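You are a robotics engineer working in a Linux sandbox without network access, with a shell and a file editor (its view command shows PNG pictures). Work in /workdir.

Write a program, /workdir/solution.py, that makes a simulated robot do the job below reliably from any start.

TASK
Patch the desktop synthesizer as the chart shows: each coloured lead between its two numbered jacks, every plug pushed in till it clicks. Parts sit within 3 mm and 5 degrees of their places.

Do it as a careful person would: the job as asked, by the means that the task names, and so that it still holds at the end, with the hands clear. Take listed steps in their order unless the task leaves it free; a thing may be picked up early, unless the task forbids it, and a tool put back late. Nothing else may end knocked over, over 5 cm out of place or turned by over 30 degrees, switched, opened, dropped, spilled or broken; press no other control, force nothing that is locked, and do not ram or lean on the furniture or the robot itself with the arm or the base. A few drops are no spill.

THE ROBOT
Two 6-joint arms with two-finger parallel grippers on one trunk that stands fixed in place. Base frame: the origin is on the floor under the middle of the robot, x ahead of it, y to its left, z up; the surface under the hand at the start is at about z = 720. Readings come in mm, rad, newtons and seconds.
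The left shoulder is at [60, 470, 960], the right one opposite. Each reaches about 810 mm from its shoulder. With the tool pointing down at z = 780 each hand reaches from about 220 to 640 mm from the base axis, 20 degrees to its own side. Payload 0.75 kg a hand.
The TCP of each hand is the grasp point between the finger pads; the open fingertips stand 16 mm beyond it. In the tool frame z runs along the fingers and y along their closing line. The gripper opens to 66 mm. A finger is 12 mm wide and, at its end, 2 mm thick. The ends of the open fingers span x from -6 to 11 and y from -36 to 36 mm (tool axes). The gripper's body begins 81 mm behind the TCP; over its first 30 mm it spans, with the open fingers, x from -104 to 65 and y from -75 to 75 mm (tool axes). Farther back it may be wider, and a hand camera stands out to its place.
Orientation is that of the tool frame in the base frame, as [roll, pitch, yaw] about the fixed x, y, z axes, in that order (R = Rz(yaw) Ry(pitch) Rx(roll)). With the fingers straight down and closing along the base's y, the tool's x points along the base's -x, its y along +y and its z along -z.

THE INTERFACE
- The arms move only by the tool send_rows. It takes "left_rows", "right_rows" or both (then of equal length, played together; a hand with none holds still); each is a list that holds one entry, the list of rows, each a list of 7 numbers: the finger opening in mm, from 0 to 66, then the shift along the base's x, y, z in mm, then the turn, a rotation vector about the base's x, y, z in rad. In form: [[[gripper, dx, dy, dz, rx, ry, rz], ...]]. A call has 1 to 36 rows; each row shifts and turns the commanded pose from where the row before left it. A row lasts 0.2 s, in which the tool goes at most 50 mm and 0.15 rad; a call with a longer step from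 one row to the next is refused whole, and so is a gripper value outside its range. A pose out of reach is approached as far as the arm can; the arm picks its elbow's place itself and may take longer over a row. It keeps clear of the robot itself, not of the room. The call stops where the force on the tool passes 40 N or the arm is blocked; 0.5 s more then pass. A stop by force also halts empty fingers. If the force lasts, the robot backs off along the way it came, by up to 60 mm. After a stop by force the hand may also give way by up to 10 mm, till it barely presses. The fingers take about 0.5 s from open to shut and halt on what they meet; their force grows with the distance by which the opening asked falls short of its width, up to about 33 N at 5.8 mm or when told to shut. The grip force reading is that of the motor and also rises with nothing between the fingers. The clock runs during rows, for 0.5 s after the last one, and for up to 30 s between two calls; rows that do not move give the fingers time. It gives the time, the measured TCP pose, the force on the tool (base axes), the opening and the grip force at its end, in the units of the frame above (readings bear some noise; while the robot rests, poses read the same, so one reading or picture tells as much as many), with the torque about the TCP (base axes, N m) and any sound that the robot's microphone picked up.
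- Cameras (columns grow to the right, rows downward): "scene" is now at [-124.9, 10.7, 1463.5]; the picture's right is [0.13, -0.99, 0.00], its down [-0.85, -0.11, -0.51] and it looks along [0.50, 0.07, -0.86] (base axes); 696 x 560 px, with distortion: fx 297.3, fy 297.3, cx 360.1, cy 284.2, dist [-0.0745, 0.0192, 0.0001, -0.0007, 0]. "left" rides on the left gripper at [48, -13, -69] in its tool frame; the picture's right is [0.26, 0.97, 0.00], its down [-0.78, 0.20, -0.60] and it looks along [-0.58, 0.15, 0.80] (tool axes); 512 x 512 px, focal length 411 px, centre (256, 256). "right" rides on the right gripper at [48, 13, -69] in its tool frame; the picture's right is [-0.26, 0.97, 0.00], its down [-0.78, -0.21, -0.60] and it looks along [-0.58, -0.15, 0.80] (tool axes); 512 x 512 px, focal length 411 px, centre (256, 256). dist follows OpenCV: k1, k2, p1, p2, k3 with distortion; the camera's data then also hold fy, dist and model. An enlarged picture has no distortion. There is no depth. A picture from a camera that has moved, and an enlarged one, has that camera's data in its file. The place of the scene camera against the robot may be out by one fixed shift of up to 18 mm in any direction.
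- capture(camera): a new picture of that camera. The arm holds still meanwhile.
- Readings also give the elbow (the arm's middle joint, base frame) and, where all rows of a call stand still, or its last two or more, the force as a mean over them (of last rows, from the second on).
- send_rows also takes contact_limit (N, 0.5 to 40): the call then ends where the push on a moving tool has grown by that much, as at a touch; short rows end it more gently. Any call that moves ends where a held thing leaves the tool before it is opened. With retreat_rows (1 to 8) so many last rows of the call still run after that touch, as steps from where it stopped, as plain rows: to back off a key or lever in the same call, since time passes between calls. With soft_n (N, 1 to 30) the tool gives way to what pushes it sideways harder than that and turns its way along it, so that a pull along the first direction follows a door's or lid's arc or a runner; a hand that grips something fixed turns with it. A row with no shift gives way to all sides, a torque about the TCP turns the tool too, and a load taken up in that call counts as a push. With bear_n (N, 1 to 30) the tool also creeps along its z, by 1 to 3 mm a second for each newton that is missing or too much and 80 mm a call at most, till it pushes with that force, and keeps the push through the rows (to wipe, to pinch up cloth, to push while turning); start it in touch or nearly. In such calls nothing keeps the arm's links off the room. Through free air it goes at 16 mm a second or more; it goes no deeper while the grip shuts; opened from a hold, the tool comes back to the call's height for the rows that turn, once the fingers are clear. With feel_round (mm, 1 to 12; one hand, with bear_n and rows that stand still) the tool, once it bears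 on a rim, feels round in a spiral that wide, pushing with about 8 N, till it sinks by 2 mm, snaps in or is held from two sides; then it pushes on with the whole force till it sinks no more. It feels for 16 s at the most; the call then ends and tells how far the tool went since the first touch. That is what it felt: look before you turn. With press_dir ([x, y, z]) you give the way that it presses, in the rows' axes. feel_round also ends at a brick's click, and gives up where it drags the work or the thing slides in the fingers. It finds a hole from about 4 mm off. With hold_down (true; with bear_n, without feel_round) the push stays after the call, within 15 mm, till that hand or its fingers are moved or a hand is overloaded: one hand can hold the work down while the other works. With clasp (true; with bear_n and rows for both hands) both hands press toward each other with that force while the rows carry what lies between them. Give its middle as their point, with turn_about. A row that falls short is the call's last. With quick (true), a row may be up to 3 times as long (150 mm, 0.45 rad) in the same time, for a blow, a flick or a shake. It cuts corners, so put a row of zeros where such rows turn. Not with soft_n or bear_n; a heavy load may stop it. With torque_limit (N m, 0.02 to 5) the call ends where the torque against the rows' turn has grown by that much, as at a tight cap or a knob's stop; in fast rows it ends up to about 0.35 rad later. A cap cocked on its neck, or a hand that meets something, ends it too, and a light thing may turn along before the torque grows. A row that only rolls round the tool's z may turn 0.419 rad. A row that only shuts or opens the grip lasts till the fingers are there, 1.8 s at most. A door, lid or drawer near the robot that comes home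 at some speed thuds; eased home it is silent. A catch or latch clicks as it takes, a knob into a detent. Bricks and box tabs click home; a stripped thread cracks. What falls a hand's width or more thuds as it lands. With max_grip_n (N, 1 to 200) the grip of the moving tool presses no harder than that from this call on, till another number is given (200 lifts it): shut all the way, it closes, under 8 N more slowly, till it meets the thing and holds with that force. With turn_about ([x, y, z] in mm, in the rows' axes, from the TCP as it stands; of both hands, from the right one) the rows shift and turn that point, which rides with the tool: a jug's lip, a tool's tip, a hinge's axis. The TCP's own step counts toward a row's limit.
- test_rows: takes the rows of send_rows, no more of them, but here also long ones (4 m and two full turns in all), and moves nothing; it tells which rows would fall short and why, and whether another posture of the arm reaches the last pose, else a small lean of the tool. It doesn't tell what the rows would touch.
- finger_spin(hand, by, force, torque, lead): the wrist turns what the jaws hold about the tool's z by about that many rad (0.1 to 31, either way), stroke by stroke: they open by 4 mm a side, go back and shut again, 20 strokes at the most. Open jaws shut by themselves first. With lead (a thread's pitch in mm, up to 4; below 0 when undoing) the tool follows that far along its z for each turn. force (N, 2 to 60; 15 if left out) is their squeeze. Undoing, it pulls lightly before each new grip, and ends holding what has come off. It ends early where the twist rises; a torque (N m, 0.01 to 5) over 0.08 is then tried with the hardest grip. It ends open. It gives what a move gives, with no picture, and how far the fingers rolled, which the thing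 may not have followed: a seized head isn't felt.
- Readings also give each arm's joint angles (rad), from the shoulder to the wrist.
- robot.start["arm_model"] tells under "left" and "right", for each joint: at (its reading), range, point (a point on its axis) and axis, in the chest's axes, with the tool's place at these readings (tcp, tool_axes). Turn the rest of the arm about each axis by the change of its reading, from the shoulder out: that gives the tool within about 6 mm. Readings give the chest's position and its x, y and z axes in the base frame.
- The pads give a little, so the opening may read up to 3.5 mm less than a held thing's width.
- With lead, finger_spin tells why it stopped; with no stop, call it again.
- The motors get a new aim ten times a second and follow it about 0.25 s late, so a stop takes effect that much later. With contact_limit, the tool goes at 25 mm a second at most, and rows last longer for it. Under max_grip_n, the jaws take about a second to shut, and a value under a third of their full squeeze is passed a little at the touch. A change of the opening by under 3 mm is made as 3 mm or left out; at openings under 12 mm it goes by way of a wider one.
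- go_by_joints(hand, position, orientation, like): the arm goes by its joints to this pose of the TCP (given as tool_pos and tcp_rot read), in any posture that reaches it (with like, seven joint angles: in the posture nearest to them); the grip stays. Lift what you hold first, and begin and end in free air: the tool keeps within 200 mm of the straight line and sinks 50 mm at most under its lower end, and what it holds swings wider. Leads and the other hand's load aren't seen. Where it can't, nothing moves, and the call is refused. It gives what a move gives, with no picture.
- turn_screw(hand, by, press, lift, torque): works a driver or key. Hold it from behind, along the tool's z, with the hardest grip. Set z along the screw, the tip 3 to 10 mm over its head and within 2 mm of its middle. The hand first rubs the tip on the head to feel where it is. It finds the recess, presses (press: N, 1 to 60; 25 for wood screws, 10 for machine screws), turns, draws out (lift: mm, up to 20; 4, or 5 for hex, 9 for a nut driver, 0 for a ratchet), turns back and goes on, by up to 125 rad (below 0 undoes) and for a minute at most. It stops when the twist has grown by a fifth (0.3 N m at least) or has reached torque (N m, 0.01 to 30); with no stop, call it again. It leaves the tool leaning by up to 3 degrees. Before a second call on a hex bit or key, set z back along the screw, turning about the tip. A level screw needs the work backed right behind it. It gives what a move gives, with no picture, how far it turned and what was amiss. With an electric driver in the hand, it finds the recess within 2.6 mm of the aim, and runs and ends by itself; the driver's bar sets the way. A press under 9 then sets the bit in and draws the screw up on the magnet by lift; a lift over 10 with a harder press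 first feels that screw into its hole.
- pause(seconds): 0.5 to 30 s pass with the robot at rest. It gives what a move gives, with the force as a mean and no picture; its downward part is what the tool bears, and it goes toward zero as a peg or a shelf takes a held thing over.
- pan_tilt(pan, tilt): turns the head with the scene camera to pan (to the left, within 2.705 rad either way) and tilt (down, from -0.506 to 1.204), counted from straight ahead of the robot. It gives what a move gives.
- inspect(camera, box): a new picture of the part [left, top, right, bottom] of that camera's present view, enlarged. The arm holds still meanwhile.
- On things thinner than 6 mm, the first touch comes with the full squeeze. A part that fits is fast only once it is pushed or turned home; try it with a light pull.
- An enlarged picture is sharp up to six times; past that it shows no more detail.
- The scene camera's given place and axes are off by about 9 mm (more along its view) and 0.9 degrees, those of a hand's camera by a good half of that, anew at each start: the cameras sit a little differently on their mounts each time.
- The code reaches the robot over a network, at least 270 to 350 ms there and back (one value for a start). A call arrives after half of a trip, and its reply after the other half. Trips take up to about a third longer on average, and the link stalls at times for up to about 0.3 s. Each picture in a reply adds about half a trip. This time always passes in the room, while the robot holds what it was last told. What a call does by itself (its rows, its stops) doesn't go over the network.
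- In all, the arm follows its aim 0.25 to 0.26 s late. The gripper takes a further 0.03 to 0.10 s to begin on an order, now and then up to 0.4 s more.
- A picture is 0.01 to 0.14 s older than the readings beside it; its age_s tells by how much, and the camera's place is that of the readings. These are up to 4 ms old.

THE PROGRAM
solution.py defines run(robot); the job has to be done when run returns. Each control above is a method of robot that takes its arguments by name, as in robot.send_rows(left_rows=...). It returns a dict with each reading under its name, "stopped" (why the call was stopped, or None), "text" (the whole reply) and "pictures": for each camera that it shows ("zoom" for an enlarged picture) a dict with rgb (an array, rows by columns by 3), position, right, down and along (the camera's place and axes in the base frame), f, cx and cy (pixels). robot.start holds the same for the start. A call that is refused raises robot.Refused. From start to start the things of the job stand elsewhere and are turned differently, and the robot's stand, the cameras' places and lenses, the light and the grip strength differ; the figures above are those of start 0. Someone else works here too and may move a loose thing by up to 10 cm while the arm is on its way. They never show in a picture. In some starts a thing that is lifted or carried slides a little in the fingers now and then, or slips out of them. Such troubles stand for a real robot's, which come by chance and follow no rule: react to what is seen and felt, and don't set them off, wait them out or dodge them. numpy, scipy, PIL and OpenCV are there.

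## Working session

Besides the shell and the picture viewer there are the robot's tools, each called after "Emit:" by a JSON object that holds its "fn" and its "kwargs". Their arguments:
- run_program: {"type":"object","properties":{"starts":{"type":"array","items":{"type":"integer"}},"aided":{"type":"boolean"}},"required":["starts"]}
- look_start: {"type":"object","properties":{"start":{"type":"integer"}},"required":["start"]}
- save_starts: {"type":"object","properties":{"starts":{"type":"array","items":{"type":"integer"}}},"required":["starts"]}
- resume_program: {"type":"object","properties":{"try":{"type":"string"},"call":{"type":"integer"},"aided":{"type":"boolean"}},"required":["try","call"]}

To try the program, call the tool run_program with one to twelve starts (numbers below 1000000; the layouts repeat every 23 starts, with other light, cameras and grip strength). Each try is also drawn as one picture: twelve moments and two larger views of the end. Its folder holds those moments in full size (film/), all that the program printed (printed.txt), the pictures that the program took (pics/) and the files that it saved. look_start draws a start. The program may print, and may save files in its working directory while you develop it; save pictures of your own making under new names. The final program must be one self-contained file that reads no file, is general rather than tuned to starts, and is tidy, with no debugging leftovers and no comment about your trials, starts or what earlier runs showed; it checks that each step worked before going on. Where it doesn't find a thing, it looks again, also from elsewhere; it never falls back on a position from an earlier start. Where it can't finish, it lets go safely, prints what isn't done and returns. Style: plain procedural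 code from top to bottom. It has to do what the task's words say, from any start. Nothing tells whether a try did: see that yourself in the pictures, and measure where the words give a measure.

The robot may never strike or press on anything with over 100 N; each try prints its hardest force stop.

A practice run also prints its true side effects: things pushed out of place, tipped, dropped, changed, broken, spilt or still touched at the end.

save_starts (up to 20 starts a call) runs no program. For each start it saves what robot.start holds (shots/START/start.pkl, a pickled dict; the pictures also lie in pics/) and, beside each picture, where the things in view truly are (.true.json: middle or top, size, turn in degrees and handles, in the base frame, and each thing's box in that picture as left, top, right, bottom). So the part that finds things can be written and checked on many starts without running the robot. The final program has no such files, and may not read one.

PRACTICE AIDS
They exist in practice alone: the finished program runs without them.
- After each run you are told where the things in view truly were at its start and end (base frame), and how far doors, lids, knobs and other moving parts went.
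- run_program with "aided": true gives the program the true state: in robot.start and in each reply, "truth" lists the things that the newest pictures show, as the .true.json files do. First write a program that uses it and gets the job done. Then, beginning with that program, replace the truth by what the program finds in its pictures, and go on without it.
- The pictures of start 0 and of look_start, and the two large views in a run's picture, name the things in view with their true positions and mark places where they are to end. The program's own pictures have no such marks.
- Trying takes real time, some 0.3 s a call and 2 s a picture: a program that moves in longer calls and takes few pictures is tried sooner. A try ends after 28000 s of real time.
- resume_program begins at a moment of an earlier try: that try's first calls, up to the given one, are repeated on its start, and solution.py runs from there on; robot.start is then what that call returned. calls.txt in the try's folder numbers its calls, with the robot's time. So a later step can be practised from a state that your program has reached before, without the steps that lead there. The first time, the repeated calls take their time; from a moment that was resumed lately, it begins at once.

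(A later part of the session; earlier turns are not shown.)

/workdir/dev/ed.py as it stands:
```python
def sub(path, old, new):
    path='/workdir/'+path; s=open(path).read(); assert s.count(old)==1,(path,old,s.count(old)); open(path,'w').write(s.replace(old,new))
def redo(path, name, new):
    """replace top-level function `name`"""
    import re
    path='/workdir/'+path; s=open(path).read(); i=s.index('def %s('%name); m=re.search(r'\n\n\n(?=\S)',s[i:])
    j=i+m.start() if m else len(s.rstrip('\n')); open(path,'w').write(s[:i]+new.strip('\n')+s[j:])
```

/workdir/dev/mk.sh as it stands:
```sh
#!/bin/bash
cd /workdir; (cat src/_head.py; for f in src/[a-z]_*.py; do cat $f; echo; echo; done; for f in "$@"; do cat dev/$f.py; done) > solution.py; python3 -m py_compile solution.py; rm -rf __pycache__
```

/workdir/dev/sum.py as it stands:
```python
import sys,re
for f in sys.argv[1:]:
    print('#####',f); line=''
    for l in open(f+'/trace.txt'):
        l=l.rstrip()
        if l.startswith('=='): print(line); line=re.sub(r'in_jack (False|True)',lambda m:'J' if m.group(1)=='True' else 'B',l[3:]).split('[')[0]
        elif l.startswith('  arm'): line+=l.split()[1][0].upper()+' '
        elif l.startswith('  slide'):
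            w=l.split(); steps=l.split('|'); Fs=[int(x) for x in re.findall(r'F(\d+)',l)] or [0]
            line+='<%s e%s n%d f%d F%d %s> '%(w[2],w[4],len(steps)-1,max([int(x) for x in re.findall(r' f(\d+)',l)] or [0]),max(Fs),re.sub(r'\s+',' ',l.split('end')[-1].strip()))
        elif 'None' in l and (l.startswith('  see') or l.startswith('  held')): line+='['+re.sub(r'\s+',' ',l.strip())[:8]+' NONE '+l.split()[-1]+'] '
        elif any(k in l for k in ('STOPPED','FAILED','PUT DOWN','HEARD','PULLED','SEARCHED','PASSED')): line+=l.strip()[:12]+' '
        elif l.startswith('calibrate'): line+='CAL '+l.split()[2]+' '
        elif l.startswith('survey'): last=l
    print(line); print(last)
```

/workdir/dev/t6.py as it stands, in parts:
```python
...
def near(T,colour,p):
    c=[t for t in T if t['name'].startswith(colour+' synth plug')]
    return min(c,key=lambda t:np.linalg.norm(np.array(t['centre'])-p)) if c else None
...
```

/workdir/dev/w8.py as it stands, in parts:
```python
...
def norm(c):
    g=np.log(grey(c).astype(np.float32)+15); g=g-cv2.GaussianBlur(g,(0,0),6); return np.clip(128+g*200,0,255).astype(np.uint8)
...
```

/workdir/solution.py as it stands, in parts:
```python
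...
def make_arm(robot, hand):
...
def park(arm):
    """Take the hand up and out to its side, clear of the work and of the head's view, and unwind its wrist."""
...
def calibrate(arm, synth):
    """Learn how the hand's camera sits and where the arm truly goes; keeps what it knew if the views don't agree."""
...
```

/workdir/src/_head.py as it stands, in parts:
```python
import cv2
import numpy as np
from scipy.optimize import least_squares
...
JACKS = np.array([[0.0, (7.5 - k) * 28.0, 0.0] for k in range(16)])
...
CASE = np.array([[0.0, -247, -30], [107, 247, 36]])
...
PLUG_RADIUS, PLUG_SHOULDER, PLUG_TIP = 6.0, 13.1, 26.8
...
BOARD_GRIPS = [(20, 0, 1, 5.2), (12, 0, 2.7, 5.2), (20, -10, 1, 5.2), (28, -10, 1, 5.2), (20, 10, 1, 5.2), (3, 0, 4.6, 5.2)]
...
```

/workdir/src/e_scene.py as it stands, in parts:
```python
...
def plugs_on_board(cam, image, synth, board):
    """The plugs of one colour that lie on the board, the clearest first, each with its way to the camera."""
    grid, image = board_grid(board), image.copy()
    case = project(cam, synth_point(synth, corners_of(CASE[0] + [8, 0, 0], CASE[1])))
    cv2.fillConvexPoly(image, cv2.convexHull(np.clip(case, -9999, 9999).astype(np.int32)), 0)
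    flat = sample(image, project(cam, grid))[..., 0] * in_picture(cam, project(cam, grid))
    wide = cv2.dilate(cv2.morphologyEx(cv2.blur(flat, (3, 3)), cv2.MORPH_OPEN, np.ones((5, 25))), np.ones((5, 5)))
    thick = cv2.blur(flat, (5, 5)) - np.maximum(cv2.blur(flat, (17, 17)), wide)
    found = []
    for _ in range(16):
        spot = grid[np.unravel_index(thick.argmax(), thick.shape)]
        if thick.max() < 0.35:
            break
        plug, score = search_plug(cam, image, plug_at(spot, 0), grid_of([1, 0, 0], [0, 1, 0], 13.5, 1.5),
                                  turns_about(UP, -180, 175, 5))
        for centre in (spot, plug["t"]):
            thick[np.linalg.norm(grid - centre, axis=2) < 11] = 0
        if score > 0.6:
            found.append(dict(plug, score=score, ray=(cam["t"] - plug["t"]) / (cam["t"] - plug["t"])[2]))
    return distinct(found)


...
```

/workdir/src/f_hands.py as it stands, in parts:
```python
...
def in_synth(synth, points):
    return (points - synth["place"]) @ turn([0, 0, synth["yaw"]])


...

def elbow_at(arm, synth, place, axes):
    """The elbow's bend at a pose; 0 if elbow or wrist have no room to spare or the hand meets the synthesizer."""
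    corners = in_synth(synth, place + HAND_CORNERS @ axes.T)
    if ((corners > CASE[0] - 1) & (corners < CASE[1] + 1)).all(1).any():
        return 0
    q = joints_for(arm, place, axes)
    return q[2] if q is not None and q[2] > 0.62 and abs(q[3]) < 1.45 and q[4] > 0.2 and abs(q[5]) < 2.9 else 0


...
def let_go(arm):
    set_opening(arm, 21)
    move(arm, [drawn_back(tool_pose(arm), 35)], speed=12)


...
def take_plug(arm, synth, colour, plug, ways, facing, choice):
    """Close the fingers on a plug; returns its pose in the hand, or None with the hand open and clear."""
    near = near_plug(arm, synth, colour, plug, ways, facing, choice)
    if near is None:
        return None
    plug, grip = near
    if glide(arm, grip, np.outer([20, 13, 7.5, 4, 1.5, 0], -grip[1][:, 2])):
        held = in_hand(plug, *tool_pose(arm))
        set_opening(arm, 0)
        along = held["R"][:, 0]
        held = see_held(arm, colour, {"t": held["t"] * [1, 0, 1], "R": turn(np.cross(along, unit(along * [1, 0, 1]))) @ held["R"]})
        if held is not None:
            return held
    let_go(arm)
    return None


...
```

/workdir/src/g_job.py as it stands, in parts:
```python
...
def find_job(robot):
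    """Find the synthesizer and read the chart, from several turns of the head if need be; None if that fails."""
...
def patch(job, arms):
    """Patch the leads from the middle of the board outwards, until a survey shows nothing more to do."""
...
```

Emit:
{"fn": "run_program", "kwargs": {"starts": [253,246], "aided": true}}

```text
start 253: the program ran to its end; ended at 700 s after 402 calls; force stops 0; side effects: none; picture: runs/036_start253/film.png
truly, at the start (base frame, mm): yellow synth plug middle [354.0, 422.0, 754.0], turned -90.0 degrees; yellow synth plug middle [354.0, 358.0, 754.0], turned -90.0 degrees; red synth plug middle [354.0, 182.0, 754.0], turned -90.0 degrees; red synth plug middle [354.0, 118.0, 754.0], turned -90.0 degrees; blue synth plug middle [354.0, 302.0, 754.0], turned -90.0 degrees; blue synth plug middle [354.0, 238.0, 754.0], turned -90.0 degrees; green synth plug middle [354.0, -58.0, 754.0], turned -90.0 degrees; green synth plug middle [354.0, -122.0, 754.0], turned -90.0 degrees; orange synth plug middle [354.0, 62.0, 754.0], turned -90.0 degrees; orange synth plug middle [354.0, -2.0, 754.0], turned -90.0 degrees; purple synth plug middle [354.0, -298.0, 754.0], turned -90.0 degrees; purple synth plug middle [354.0, -362.0, 754.0], turned -90.0 degrees; white synth plug middle [354.0, -178.0, 754.0], turned -90.0 degrees; white synth plug middle [354.0, -242.0, 754.0], turned -90.0 degrees; green synth lead middle [270.0, -90.0, 751.0]; white synth lead middle [270.0, -210.0, 751.0]
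truly, at the end (base frame, mm): yellow synth plug middle [354.0, 422.0, 754.0], turned -90.0 degrees; yellow synth plug middle [354.0, 358.0, 754.0], turned -90.0 degrees; red synth plug middle [411.0, 184.0, 778.0], turned -90.0 degrees; red synth plug middle [412.0, 100.0, 778.0], turned -90.0 degrees; blue synth plug middle [354.0, 302.0, 754.0], turned -90.0 degrees; blue synth plug middle [354.0, 238.0, 754.0], turned -90.0 degrees; green synth plug middle [354.0, -58.0, 754.0], turned -90.0 degrees; green synth plug middle [354.0, -122.0, 754.0], turned -90.0 degrees; orange synth plug middle [354.0, 62.0, 754.0], turned -90.0 degrees; orange synth plug middle [354.0, -2.0, 754.0], turned -90.0 degrees; purple synth plug middle [411.0, -40.0, 778.0], turned -90.0 degrees; purple synth plug middle [412.0, -152.0, 778.0], turned -89.0 degrees; white synth plug middle [354.0, -178.0, 754.0], turned -90.0 degrees; white synth plug middle [354.0, -241.0, 754.0], turned -90.0 degrees; yellow synth lead middle [269.0, 390.0, 751.0]; blue synth lead middle [269.0, 271.0, 751.0]
Not done: the yellow plug is not home in jack 1.
Not done: the yellow plug is not home in jack 2.
Not done: the blue plug is not home in jack 5.
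Not done: the green plug is not home in jack 7.
Not done: the blue plug is not home in jack 9.
Not done: the orange plug is not home in jack 10.
Not done: the green plug is not home in jack 12.
Not done: the orange plug is not home in jack 13.
Not done: the white plug is not home in jack 14.
Not done: the white plug is not home in jack 16.

start 246: the program ran to its end; ended at 669 s after 380 calls; force stops 0; side effects: none; picture: runs/036_start246/film.png
truly, at the start (base frame, mm): yellow synth plug middle [404.0, 322.0, 754.0], turned -90.0 degrees; yellow synth plug middle [404.0, 258.0, 754.0], turned -90.0 degrees; red synth plug middle [404.0, 82.0, 754.0], turned -90.0 degrees; red synth plug middle [404.0, 18.0, 754.0], turned -90.0 degrees; blue synth plug middle [404.0, 202.0, 754.0], turned -90.0 degrees; blue synth plug middle [404.0, 138.0, 754.0], turned -90.0 degrees; green synth plug middle [404.0, -158.0, 754.0], turned -90.0 degrees; green synth plug middle [404.0, -222.0, 754.0], turned -90.0 degrees; orange synth plug middle [404.0, -38.0, 754.0], turned -90.0 degrees; orange synth plug middle [404.0, -102.0, 754.0], turned -90.0 degrees; purple synth plug middle [404.0, -398.0, 754.0], turned -90.0 degrees; purple synth plug middle [404.0, -462.0, 754.0], turned -90.0 degrees; white synth plug middle [404.0, -278.0, 754.0], turned -90.0 degrees; white synth plug middle [404.0, -342.0, 754.0], turned -90.0 degrees; red synth lead middle [319.0, 50.0, 751.0]; blue synth lead middle [319.0, 170.0, 751.0]
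truly, at the end (base frame, mm): yellow synth plug middle [404.0, 322.0, 754.0], turned -90.0 degrees; yellow synth plug middle [404.0, 258.0, 754.0], turned -90.0 degrees; red synth plug middle [462.0, 84.0, 778.0], turned -90.0 degrees; red synth plug middle [461.0, 0.0, 778.0], turned -90.0 degrees; blue synth plug middle [404.0, 202.0, 754.0], turned -90.0 degrees; blue synth plug middle [404.0, 138.0, 754.0], turned -90.0 degrees; green synth plug middle [404.0, -158.0, 754.0], turned -90.0 degrees; green synth plug middle [404.0, -222.0, 754.0], turned -90.0 degrees; orange synth plug middle [404.0, -38.0, 754.0], turned -90.0 degrees; orange synth plug middle [404.0, -102.0, 754.0], turned -90.0 degrees; purple synth plug middle [462.0, -140.0, 778.0], turned -90.0 degrees; purple synth plug middle [461.0, -252.0, 778.0], turned -90.0 degrees; white synth plug middle [404.0, -278.0, 754.0], turned -90.0 degrees; white synth plug middle [404.0, -341.0, 754.0], turned -91.0 degrees; white synth lead middle [320.0, -309.0, 751.0]; yellow synth lead middle [319.0, 290.0, 751.0]
Not done: the yellow plug is not home in jack 1.
Not done: the yellow plug is not home in jack 2.
Not done: the blue plug is not home in jack 5.
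Not done: the green plug is not home in jack 7.
Not done: the blue plug is not home in jack 9.
Not done: the orange plug is not home in jack 10.
Not done: the green plug is not home in jack 12.
Not done: the orange plug is not home in jack 13.
Not done: the white plug is not home in jack 14.
Not done: the white plug is not home in jack 16.
```

```bash
cd /workdir && python3 dev/sum.py runs/036_start* | cut -c1-200; grep -h "park\|flipped\|SEARCHED\|PULLED\|PUT DOWN" runs/036_start*/trace.txt | cut -c1-300; tail -12 runs/036_start253/trace.txt | cut -c1-200
```

```text
##### runs/036_start246
CAL True CAL True MOVE FAILED  SEARCHED red 
red 3 B L <stuck e1.37 n7 f5 F12 [16.9 -0.3 -0.4]> SEARCHED red 
red 3 J L <stuck e1.57 n1 f0 F12 [17.1 -0.7 -0.3]> SEARCHED red 
red 3 J L PULLED held PUT DOWN [-7 SEARCHED red 
red 6 B R <home e1.14 n11 f10 F19 [12.9 -0. 0.4]> 
red 3 B R <home e1.02 n16 f15 F22 [15.1 0.5 1. ]> SEARCHED pur 
purple 11 B R <home e1.52 n16 f19 F23 [14.8 -0. -0.3]> 
purple 15 B R <home e2.11 n12 f6 F9 [13.8 0.3 0.4]> 
CHECK False 
survey True [471.8 -83.  774.3] -0.58 t1314 call 358 #55
##### runs/036_start253
CAL True CAL True MOVE FAILED  SEARCHED red 
red 3 B L <stuck e1.94 n7 f5 F14 [16.9 -0.1 0.7]> SEARCHED red 
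red 3 J L <stuck e2.07 n6 f11 F8 [17.4 0.8 0.2]> SEARCHED red 
red 3 J L PULLED held PUT DOWN [-7 SEARCHED red 
red 6 B L <home e1.63 n13 f8 F16 [14.5 0.3 -0. ]> 
red 3 B CAL True L <home e1.85 n18 f19 F19 [14.5 -0.4 0.9]> SEARCHED pur 
purple 11 B R <home e1.35 n11 f8 F18 [13.1 0.6 0.1]> 
purple 15 B R <home e1.94 n14 f10 F11 [15.1 -0.1 0. ]> 
CHECK False 
survey True [439.   34.8 787.1] -0.31 t1397 call 380 #60
park before [ 295.9  440.8 1036.9] [-0.5  2.4 -1.7  1.  -0.4  0.2]
flipped [ 0.8  0.1  2.1  2.6 -0.6 -2. ] [400.6 239.9 898.8] time_s: 57.9
park after [ 0.2 -0.4  2.1  0.   1.5  0.2] [ 296.9  429.6 1024.8] [ 3.1  0.4  5.2  0.2 -0.7  0.3]
park again [ 296.3  441.8 1029.4] [-0.9  1.4  5.8 -0.2 -0.8  0.1]
  SEARCHED red ['[-70.5 155.6 -24. ] y0 p0 1.00', '[-71.5  91.6 -24. ] y1 p0 1.00']
  SEARCHED red ['[-68.   90.4 -24. ] y-19 p0 1.00', '[-14.  150.6 -24. ] y1 p0 0.83', '[-15.  164.1 -24. ] y1 p0 0.79']
  SEARCHED red ['[-69.   90.3 -24. ] y-19 p0 1.00', '[-12.  164.9 -24. ] y-1 p0 0.78']
  PULLED held
  PUT DOWN [-70. 150. -24.] y0 p0
  SEARCHED red ['[-71.4 154.6 -24. ] y-5 p0 1.00', '[-68.2  91.5 -24. ] y-17 p0 1.00']
  SEARCHED purple ['[ -71.5 -327.9  -24. ] y1 p0 0.99', '[ -71.5 -391.9  -24. ] y-4 p0 0.98', '[-137.4 -397.3  -24. ] y66 p0 0.64']
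park before [ 277.6  423.5 1017.8] [ 3.7  1.5  1.2  0.4 -0.4 -0.3]
flipped [ 0.8  0.1  2.1  2.6 -0.6 -2. ] [397.4 243.9 894.3] time_s: 57.8
park after [ 0.2 -0.4  2.1  0.   1.5  0.2] [ 297.   429.6 1025.3] [ 3.   0.4  4.7 -0.1 -0.8  0.2]
park again [ 282.7  423.9 1014. ] [-1.4  1.1  5.   0.1 -0.5 -0.1]
  SEARCHED red ['[-70.5 151.9 -24. ] y0 p0 1.00', '[-71.1  87.9 -24. ] y0 p0 1.00']
  SEARCHED red ['[-70.1  86.9 -24. ] y-21 p0 1.00', '[-15. 160. -24.] y0 p0 0.79', '[-15.5 146.1 -24. ] y0 p0 0.76']
  SEARCHED red ['[-68.4  88.  -24. ] y-20 p0 1.00', '[-13. 163. -24.] y0 p0 0.75']
  PULLED held
  PUT DOWN [-70. 150. -24.] y0 p0
  SEARCHED red ['[-69.6  88.9 -24. ] y-18 p0 1.00', '[-70.5 150.6 -24. ] y-5 p0 1.00']
  SEARCHED purple ['[ -69.5 -329.9  -24. ] y0 p0 0.98', '[ -69.5 -393.4  -24. ] y-2 p0 0.97']
  look n6 d1.1 #58
  slide 1 home elbow 1.94 [-0.8 -0.3  0.8] w10.5 | 0.7 1.2 1.0 f0 F10 | 3.1 -0.3 -0.2 f1 F11 | 5.2 0.1 -0.4 f0 F1 | 5.9 0.2 -0.6 f0 F4 | 8.7 -0.2 -0.7 f2 F6 | 8.9 -0.2 -0.8 f2 F5 | 8.9 -0.3 -0.7 f4 F7
survey True [439.   34.8 787.1] -0.31 t1397 call 380 #60
  see 13 [-14.5 154.1   1.2] y0 p1 n5 d0.7 s0.84 f0.67 f0.61 f0.64 f0.41 f0.42 #61
  see 5 [-14.8 154.1   0.9] y0 p1 n2 d0.7 s0.78 f0.81 f0.81 #62
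  see 13 [-14.8  70.3   2.1] y0 p-3 n7 d0.1 s0.81 f0.31 f0.38 f0.26 f0.68 f0.22 #63
  see 5 [-14.5  70.4   1.1] y0 p-1 n2 d0.1 s0.74 f0.51 f0.74 #64
  see 13 [-14.8 -69.9   1.2] y0 p1 n7 d0.8 s0.90 f0.69 #65
  see 5 [-15.3 -69.9   0.9] y0 p1 n2 d0.4 s0.82 f0.76 f0.75 #66
  see 13 [ -14.3 -182.3    1.6] y1 p-1 n6 d2.5 s0.99 f0.63 f0.68 #67
  see 5 [ -14.8 -182.4    1.3] y1 p0 n1 d0.0 s0.98 f0.81 f0.82 #68
== CHECK False [2, 5, 10, 14]
```

```bash
cd /workdir && cat > /tmp/e4.py <<'EOF'
exec(open('/workdir/dev/ed.py').read())
sub('src/e_scene.py','''        if score > 0.6:
''','''        tip = in_synth(synth, plug["t"] + PLUG_TIP * plug["R"][:, 0])
        if score > 0.6 and (tip[0] < 3 or abs(tip[1]) > CASE[1, 1]):
''')
sub('src/f_hands.py','''def elbow_at(''','''def in_any_jack(synth, plug):
    """Whether the tip of a plug is inside a jack."""
    tip = in_synth(synth, plug["t"] + PLUG_TIP * plug["R"][:, 0])
    return tip[0] > 3 and np.linalg.norm((tip - JACKS)[:, 1:], axis=1).min() < 8


def elbow_at(''')
sub('src/f_hands.py','''    if near is None:
        return None
    plug, grip = near
''','''    if near is None or ways is BOARD_GRIPS and in_any_jack(synth, near[0]):
        return None
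    plug, grip = near
''')
redo('src/g_job.py','run','''def report(job):
    """Print what isn't done."""
    if job is None:
        print("Not done: the synthesizer or its chart was not found.")
        return
    for jack in sorted(set(job["chart"]) - job["home"]):
        print(f"Not done: the {job['chart'][jack]} plug is not home in jack {jack + 1}.")
    if len(job["home"]) == len(job["chart"]):
        print("All leads are patched and every plug has clicked home.")


def run(robot):
    arms, job = [make_arm(robot, hand) for hand in ("left", "right")], None
    try:
        for arm in arms:
            park(arm)
        job = find_job(robot)
        able = [arm for arm in arms if job and (calibrate(arm, job["synth"]) or calibrate(arm, job["synth"]))]
        if able:
            patch(job, able)
    except robot.Refused as refusal:
        print("The robot refused a move:", refusal)
        for arm in arms:
            let_go(arm)
            park(arm)
    report(job)
''')
sub('src/_head.py','import cv2\n','''"""Patch the desktop synthesizer as its chart shows.

The head's camera finds the synthesizer, reads the chart and finds the plugs. Each arm is calibrated against the row
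of jacks with its own camera. Then, plug by plug: look, grip, measure the plug in the fingers, look at the jack, push
till it clicks, and look again from the head. Lengths are in mm, angles in rad, and jacks are counted from 0.
"""
import cv2
''')
EOF
python3 /tmp/e4.py && dev/mk.sh && python3 - <<'EOF'
s=open('/workdir/solution.py').read().rstrip('\n')+'\n'; open('/workdir/solution.py','w').write(s)
EOF
wc solution.py; awk 'length>125{print FNR": "length}' solution.py | tr '\n' ' '; python3 -m pyflakes solution.py 2>&1 | head; sed -n '/^# -* the job/,$p' solution.py
```

```text
 1287  8200 62996 solution.py
466: 130 871: 128 894: 126 927: 131 994: 133 1243: 127 
python3.13: No module named pyflakes
# ---------------------------------------------------------------- the job

def find_job(robot):
    """Find the synthesizer and read the chart, from several turns of the head if need be; None if that fails."""
    for pan, tilt, box in [(0, 0.9, [150, 200, 550, 360]), (0, 0.85, [90, 170, 610, 420]), (0.15, 0.95, [90, 120, 610, 420]),
                           (-0.15, 0.95, [90, 120, 610, 420])]:
        robot.pan_tilt(pan=float(pan), tilt=tilt)
        head = camera_of(robot.capture(camera="scene")["pictures"]["scene"])
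        synth = find_synth(scene_camera(robot, box))
        if synth is None:
            continue
        head = nudged(head, synth["levelling"])
        cam = scene_camera(robot, box_around(head, synth, (150, -260, 100), (190, 260, 290)))
        chart = read_chart(nudged(cam, synth["levelling"]), synth)
        if chart is not None:
            return {"robot": robot, "head": head, "synth": synth, "board": synth, "chart": chart, "home": set(), "tries": {},
                    "crept": np.zeros(3)}
    return None


def survey(job):
    """A new picture of the board; follows the synthesizer if it has moved. Returns whether that was seen."""
    synth = job["synth"]
    cam = nudged(scene_camera(job["robot"], box_around(job["head"], job["board"], *BOARD)), synth["levelling"])
    job["cam"], job["images"] = cam, {}
    found = find_synth(cam, synth)
    if found is not None and np.abs(synth_point(found, JACKS) - synth_point(synth, JACKS)).max() > 1.2:
        shift, job["synth"] = found["place"] - synth["place"], found
        job["crept"] += shift * (np.linalg.norm(shift) < 20)
    return found is not None


def count_try(job, what):
    job["tries"][what] = job["tries"].get(what, 0) + 1
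    return job["tries"][what]


def board_likeness(cam, colour, distance):
    """Likeness in a distant view, where the shaded flank of a white plug is lost against the board."""
    image = likeness(cam, colour, distance)
    return ramp(cv2.GaussianBlur(image, (0, 0), 1.1 * cam["f"] / distance), 0.1, 0.4) if colour == "white" else image


def image_of(job, colour):
    if colour not in job["images"]:
        job["images"][colour] = board_likeness(job["cam"], colour, depth_of(job["cam"], job["synth"]["place"]))
    return job["images"][colour]


def loose_plugs(job, cam, image, seated):
    """The plugs that a picture shows on the board, without those that only seem to be there: the seated ones."""
    loose = plugs_on_board(cam, image, job["synth"], job["board"])
    for plug in filter(None, seated):
        behind = on_level(cam, project(cam, plug["t"]), job["synth"]["place"][2] + LYING)
        loose = [other for other in loose if np.linalg.norm(other["t"] - behind) > 14]
    return loose


def search_board(job, arms, colour, seated):
    """Look for the loose plugs of a lead with the hands' cameras, from several places over the board."""
    synth, found = job["synth"], []
    for arm in arms:
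        for aside in (330, 210, 90):
            pose = synth_point(job["board"], [-170, aside * arm["side"], 150]), tool_axes(job["board"]["yaw"], 0)
            if elbow_at(arm, synth, *pose) and move(arm, [pose], 66, 35):
                cam = in_room(hand_camera(arm), *tool_pose(arm))
                found += loose_plugs(job, cam, board_likeness(cam, colour, 300), seated)
        park(arm)
    return distinct(found)


def lead_state(job, arms, colour):
    """What is left to do for a lead: its empty jacks, its loose plugs, and the plugs that stick short of home.

    Loose plugs that the newest survey doesn't show are sought with the hands' cameras.
    """
    cam, synth, image = job["cam"], job["synth"], image_of(job, colour)
    seen = {jack: plug_in_jack(cam, image, synth, jack) for jack, wanted in job["chart"].items() if wanted == colour}
    empty = [jack for jack, plug in seen.items() if plug is None and jack not in job["home"]]
    loose = loose_plugs(job, cam, image, seen.values()) if empty else []
    if arms and len(loose) < len(empty) and count_try(job, colour) <= 4:
        loose = distinct(loose + search_board(job, arms, colour, seen.values()))
    return empty, loose[:len(empty)], {jack: plug for jack, plug in seen.items() if plug and jack not in job["home"]}


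def pairing_cost(synth, plug, jack, loose, empty):
    """Low where taking this plug to this jack first keeps a lead's two ends from crossing, which would twist it."""
    goal = jack_plug(synth, jack)["t"]
    cost = 0.1 * np.linalg.norm(plug["t"] - goal)
    for other in loose:
        if other is not plug:
            start, between, end = in_synth(synth, np.array([plug["t"], other["t"], goal]))[:, 1]
            cost += 200 * ((start > between) != (jack == min(empty))) + 200 * ((start > between) != (end > between))
            cost += 80 * (abs(between - end) < 25)
    return cost


def best_arm(job, arms, plug, jack):
    """The arm that can both take this plug and push it into this jack most easily, or None."""
    synth, able = job["synth"], []
    for arm in arms:
        grips = grips_for(arm, synth, plug)
        poses = plugging_poses(arm, synth, in_hand(plug, *grips[0]), jack, job["home"]) if grips else []
        if poses:
            across = -arm["side"] * (plug["t"][1] + 2 * jack_plug(synth, jack)["t"][1]) / 3000
            able.append((poses[0][0] + across + 0.4 * job["tries"].get((jack, arm["hand"]), 0), arm))
    return min(able, key=lambda entry: entry[0])[1] if able else None


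def free_spots(job, colour, plug, jack):
    """Places to lay a plug on the way to its jack, clear of the other leads and of its mate; the best first."""
    synth, grid = job["synth"], board_grid(job["board"])
    near = (plug["t"] + jack_plug(synth, jack)["t"]) / 2
    others = np.max([image_of(job, name) for name in set(HUES) - {colour}], 0)
    clutter = cv2.blur(sample(others, project(job["cam"], grid))[..., 0], (19, 31))[25:-20:5, 15:-15:5]
    grid = grid[25:-20:5, 15:-15:5]
    cost = 1500 * clutter + 0.3 * np.linalg.norm(grid - near, axis=2) + 1e6 * (in_synth(synth, grid)[..., 0] > -70)
    for mate in lead_state(job, [], colour)[1]:
        if np.linalg.norm(mate["t"] - plug["t"]) > 10:
            cost += 100 * ((grid[..., 1] - mate["t"][1]) * np.sign(plug["t"][1] - mate["t"][1]) < 35)
    return [plug_at(grid.reshape(-1, 3)[k], synth["yaw"]) for k in np.argsort(cost, None)[:400] if cost.flat[k] < 1e6]


def pass_over(job, arms, colour, plug, jack):
    """Move a plug that no arm can take straight to its jack to a place from where one can."""
    synth = job["synth"]
    spots = free_spots(job, colour, plug, jack)
    for facing in (1, -1):
        for arm in arms:
            grips = grips_for(arm, synth, plug, facing=facing)
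            for spot in spots if grips else []:
                spot = dict(spot, R=turn([0, 0, yaw_of(plug) * 0.5 * (facing < 0)]) @ spot["R"])
                if elbow_at(arm, synth, *tool_for(in_hand(plug, *grips[0]), spot)) and best_arm(job, arms, spot, jack):
                    held = take_plug(arm, synth, colour, plug, BOARD_GRIPS, facing, job["tries"][jack] // 3)
                    if held is not None:
                        carry(arm, synth, raised(tool_for(held, spot), 60))
                        put_down(arm, synth, held, spot)
                    park(arm)
                    return


def fit_one(job, arms, colour, plug, jack, in_jack):
    """One try at getting a plug home, from the board or from where it sticks in its jack."""
    arm, attempt = best_arm(job, arms, plug, jack), count_try(job, jack)
    if arm is None:
        if not in_jack:
            pass_over(job, arms, colour, plug, jack)
        return
    tries = count_try(job, (jack, arm["hand"]))
    if tries == 4:
        calibrate(arm, job["synth"])
    held = take_plug(arm, job["synth"], colour, plug, JACK_GRIPS if in_jack else BOARD_GRIPS, 1, (tries - 1) // 2)
    if held is not None:
        if not in_jack:
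            outcome = plug_in(arm, job, colour, held, jack)
        elif count_try(job, (jack, "stuck")) % 3 == 0:
            outcome = pull_pin(arm, job["synth"], held, jack)
        else:
            outcome = push_pin(arm, job["synth"], held, jack, np.zeros(3), [0.6, -0.6, 0][attempt % 3])
        if outcome not in ("home", "stuck") and arm["width"] > 3:
            put_down(arm, job["synth"], held, free_spots(job, colour, plug, jack)[0])
        else:
            let_go(arm)
        if outcome == "home":
            job["home"].add(jack)
    park(arm)


def work_on_lead(job, arms, colour):
    """Do the next thing that a lead needs; returns whether there was anything that could be done."""
    empty, loose, short = lead_state(job, arms, colour)
    tasks = [(-1, plug, jack) for jack, plug in short.items() if np.linalg.norm(job["crept"]) < 36]
    tasks += [(pairing_cost(job["synth"], plug, jack, loose, empty), plug, jack) for plug in loose for jack in empty]
    tasks = [task for task in tasks if job["tries"].get(task[2], 0) < 12]
    if tasks:
        _, plug, jack = min(tasks, key=lambda task: task[0] + 100 * max(job["tries"].get(task[2], 0) - 2, 0))
        fit_one(job, arms, colour, plug, jack, jack in short)
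    return bool(tasks)


def any_come_out(job, arms):
    """Check that the plugs that clicked are still home; a hand looks at those that the survey leaves in doubt."""
    synth, home = job["synth"], set(job["home"])
    for jack in sorted(home):
        colour, seat = job["chart"][jack], jack_plug(synth, jack)
        plug = plug_in_jack(job["cam"], image_of(job, colour), synth, jack)
        arm = best_arm(job, arms, seat, jack) if plug is None or gap_of(synth, plug) > 3.5 else None
        if arm is not None:
            near = near_plug(arm, synth, colour, seat, JACK_GRIPS) or near_plug(arm, synth, colour, seat, JACK_GRIPS, choice=1)
            park(arm)
            if near is None or gap_of(synth, near[0]) > 3.5:
                job["home"].discard(jack)
    return job["home"] != home


def patch(job, arms):
    """Patch the leads from the middle of the board outwards, until a survey shows nothing more to do."""
    def offset(colour):
        loose = lead_state(job, [], colour)[1]
        return abs(np.mean([in_synth(job["synth"], plug["t"])[1] for plug in loose])) if loose else 0

    survey(job)
    order = sorted(HUES, key=offset)
    while any(work_on_lead(job, arms, colour) for colour in order) or any_come_out(job, arms):
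        survey(job)


def report(job):
    """Print what isn't done."""
    if job is None:
        print("Not done: the synthesizer or its chart was not found.")
        return
    for jack in sorted(set(job["chart"]) - job["home"]):
        print(f"Not done: the {job['chart'][jack]} plug is not home in jack {jack + 1}.")
    if len(job["home"]) == len(job["chart"]):
        print("All leads are patched and every plug has clicked home.")


def run(robot):
    arms, job = [make_arm(robot, hand) for hand in ("left", "right")], None
    try:
        for arm in arms:
            park(arm)
        job = find_job(robot)
        able = [arm for arm in arms if job and (calibrate(arm, job["synth"]) or calibrate(arm, job["synth"]))]
        if able:
            patch(job, able)
    except robot.Refused as refusal:
        print("The robot refused a move:", refusal)
        for arm in arms:
            let_go(arm)
            park(arm)
    report(job)
```

```bash
cd /workdir && wc -l solution.py && awk 'length>120 {print FILENAME": "FNR": "length}' solution.py && cat dev/mk.sh && ls runs | tail -5
```

```text
1287 solution.py
solution.py: 27: 122
solution.py: 36: 121
solution.py: 42: 124
solution.py: 438: 121
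solution.py: 454: 124
solution.py: 466: 130
solution.py: 549: 122
solution.py: 702: 123
solution.py: 719: 123
solution.py: 871: 128
solution.py: 874: 123
solution.py: 894: 126
solution.py: 927: 131
solution.py: 994: 133
solution.py: 1026: 123
solution.py: 1059: 125
solution.py: 1070: 125
solution.py: 1243: 127
#!/bin/bash
cd /workdir; (cat src/_head.py; for f in src/[a-z]_*.py; do cat $f; echo; echo; done; for f in "$@"; do cat dev/$f.py; done) > solution.py; python3 -m py_compile solution.py; rm -rf __pycache__
035_start230
035_start239
035_start243
036_start246
036_start253
```

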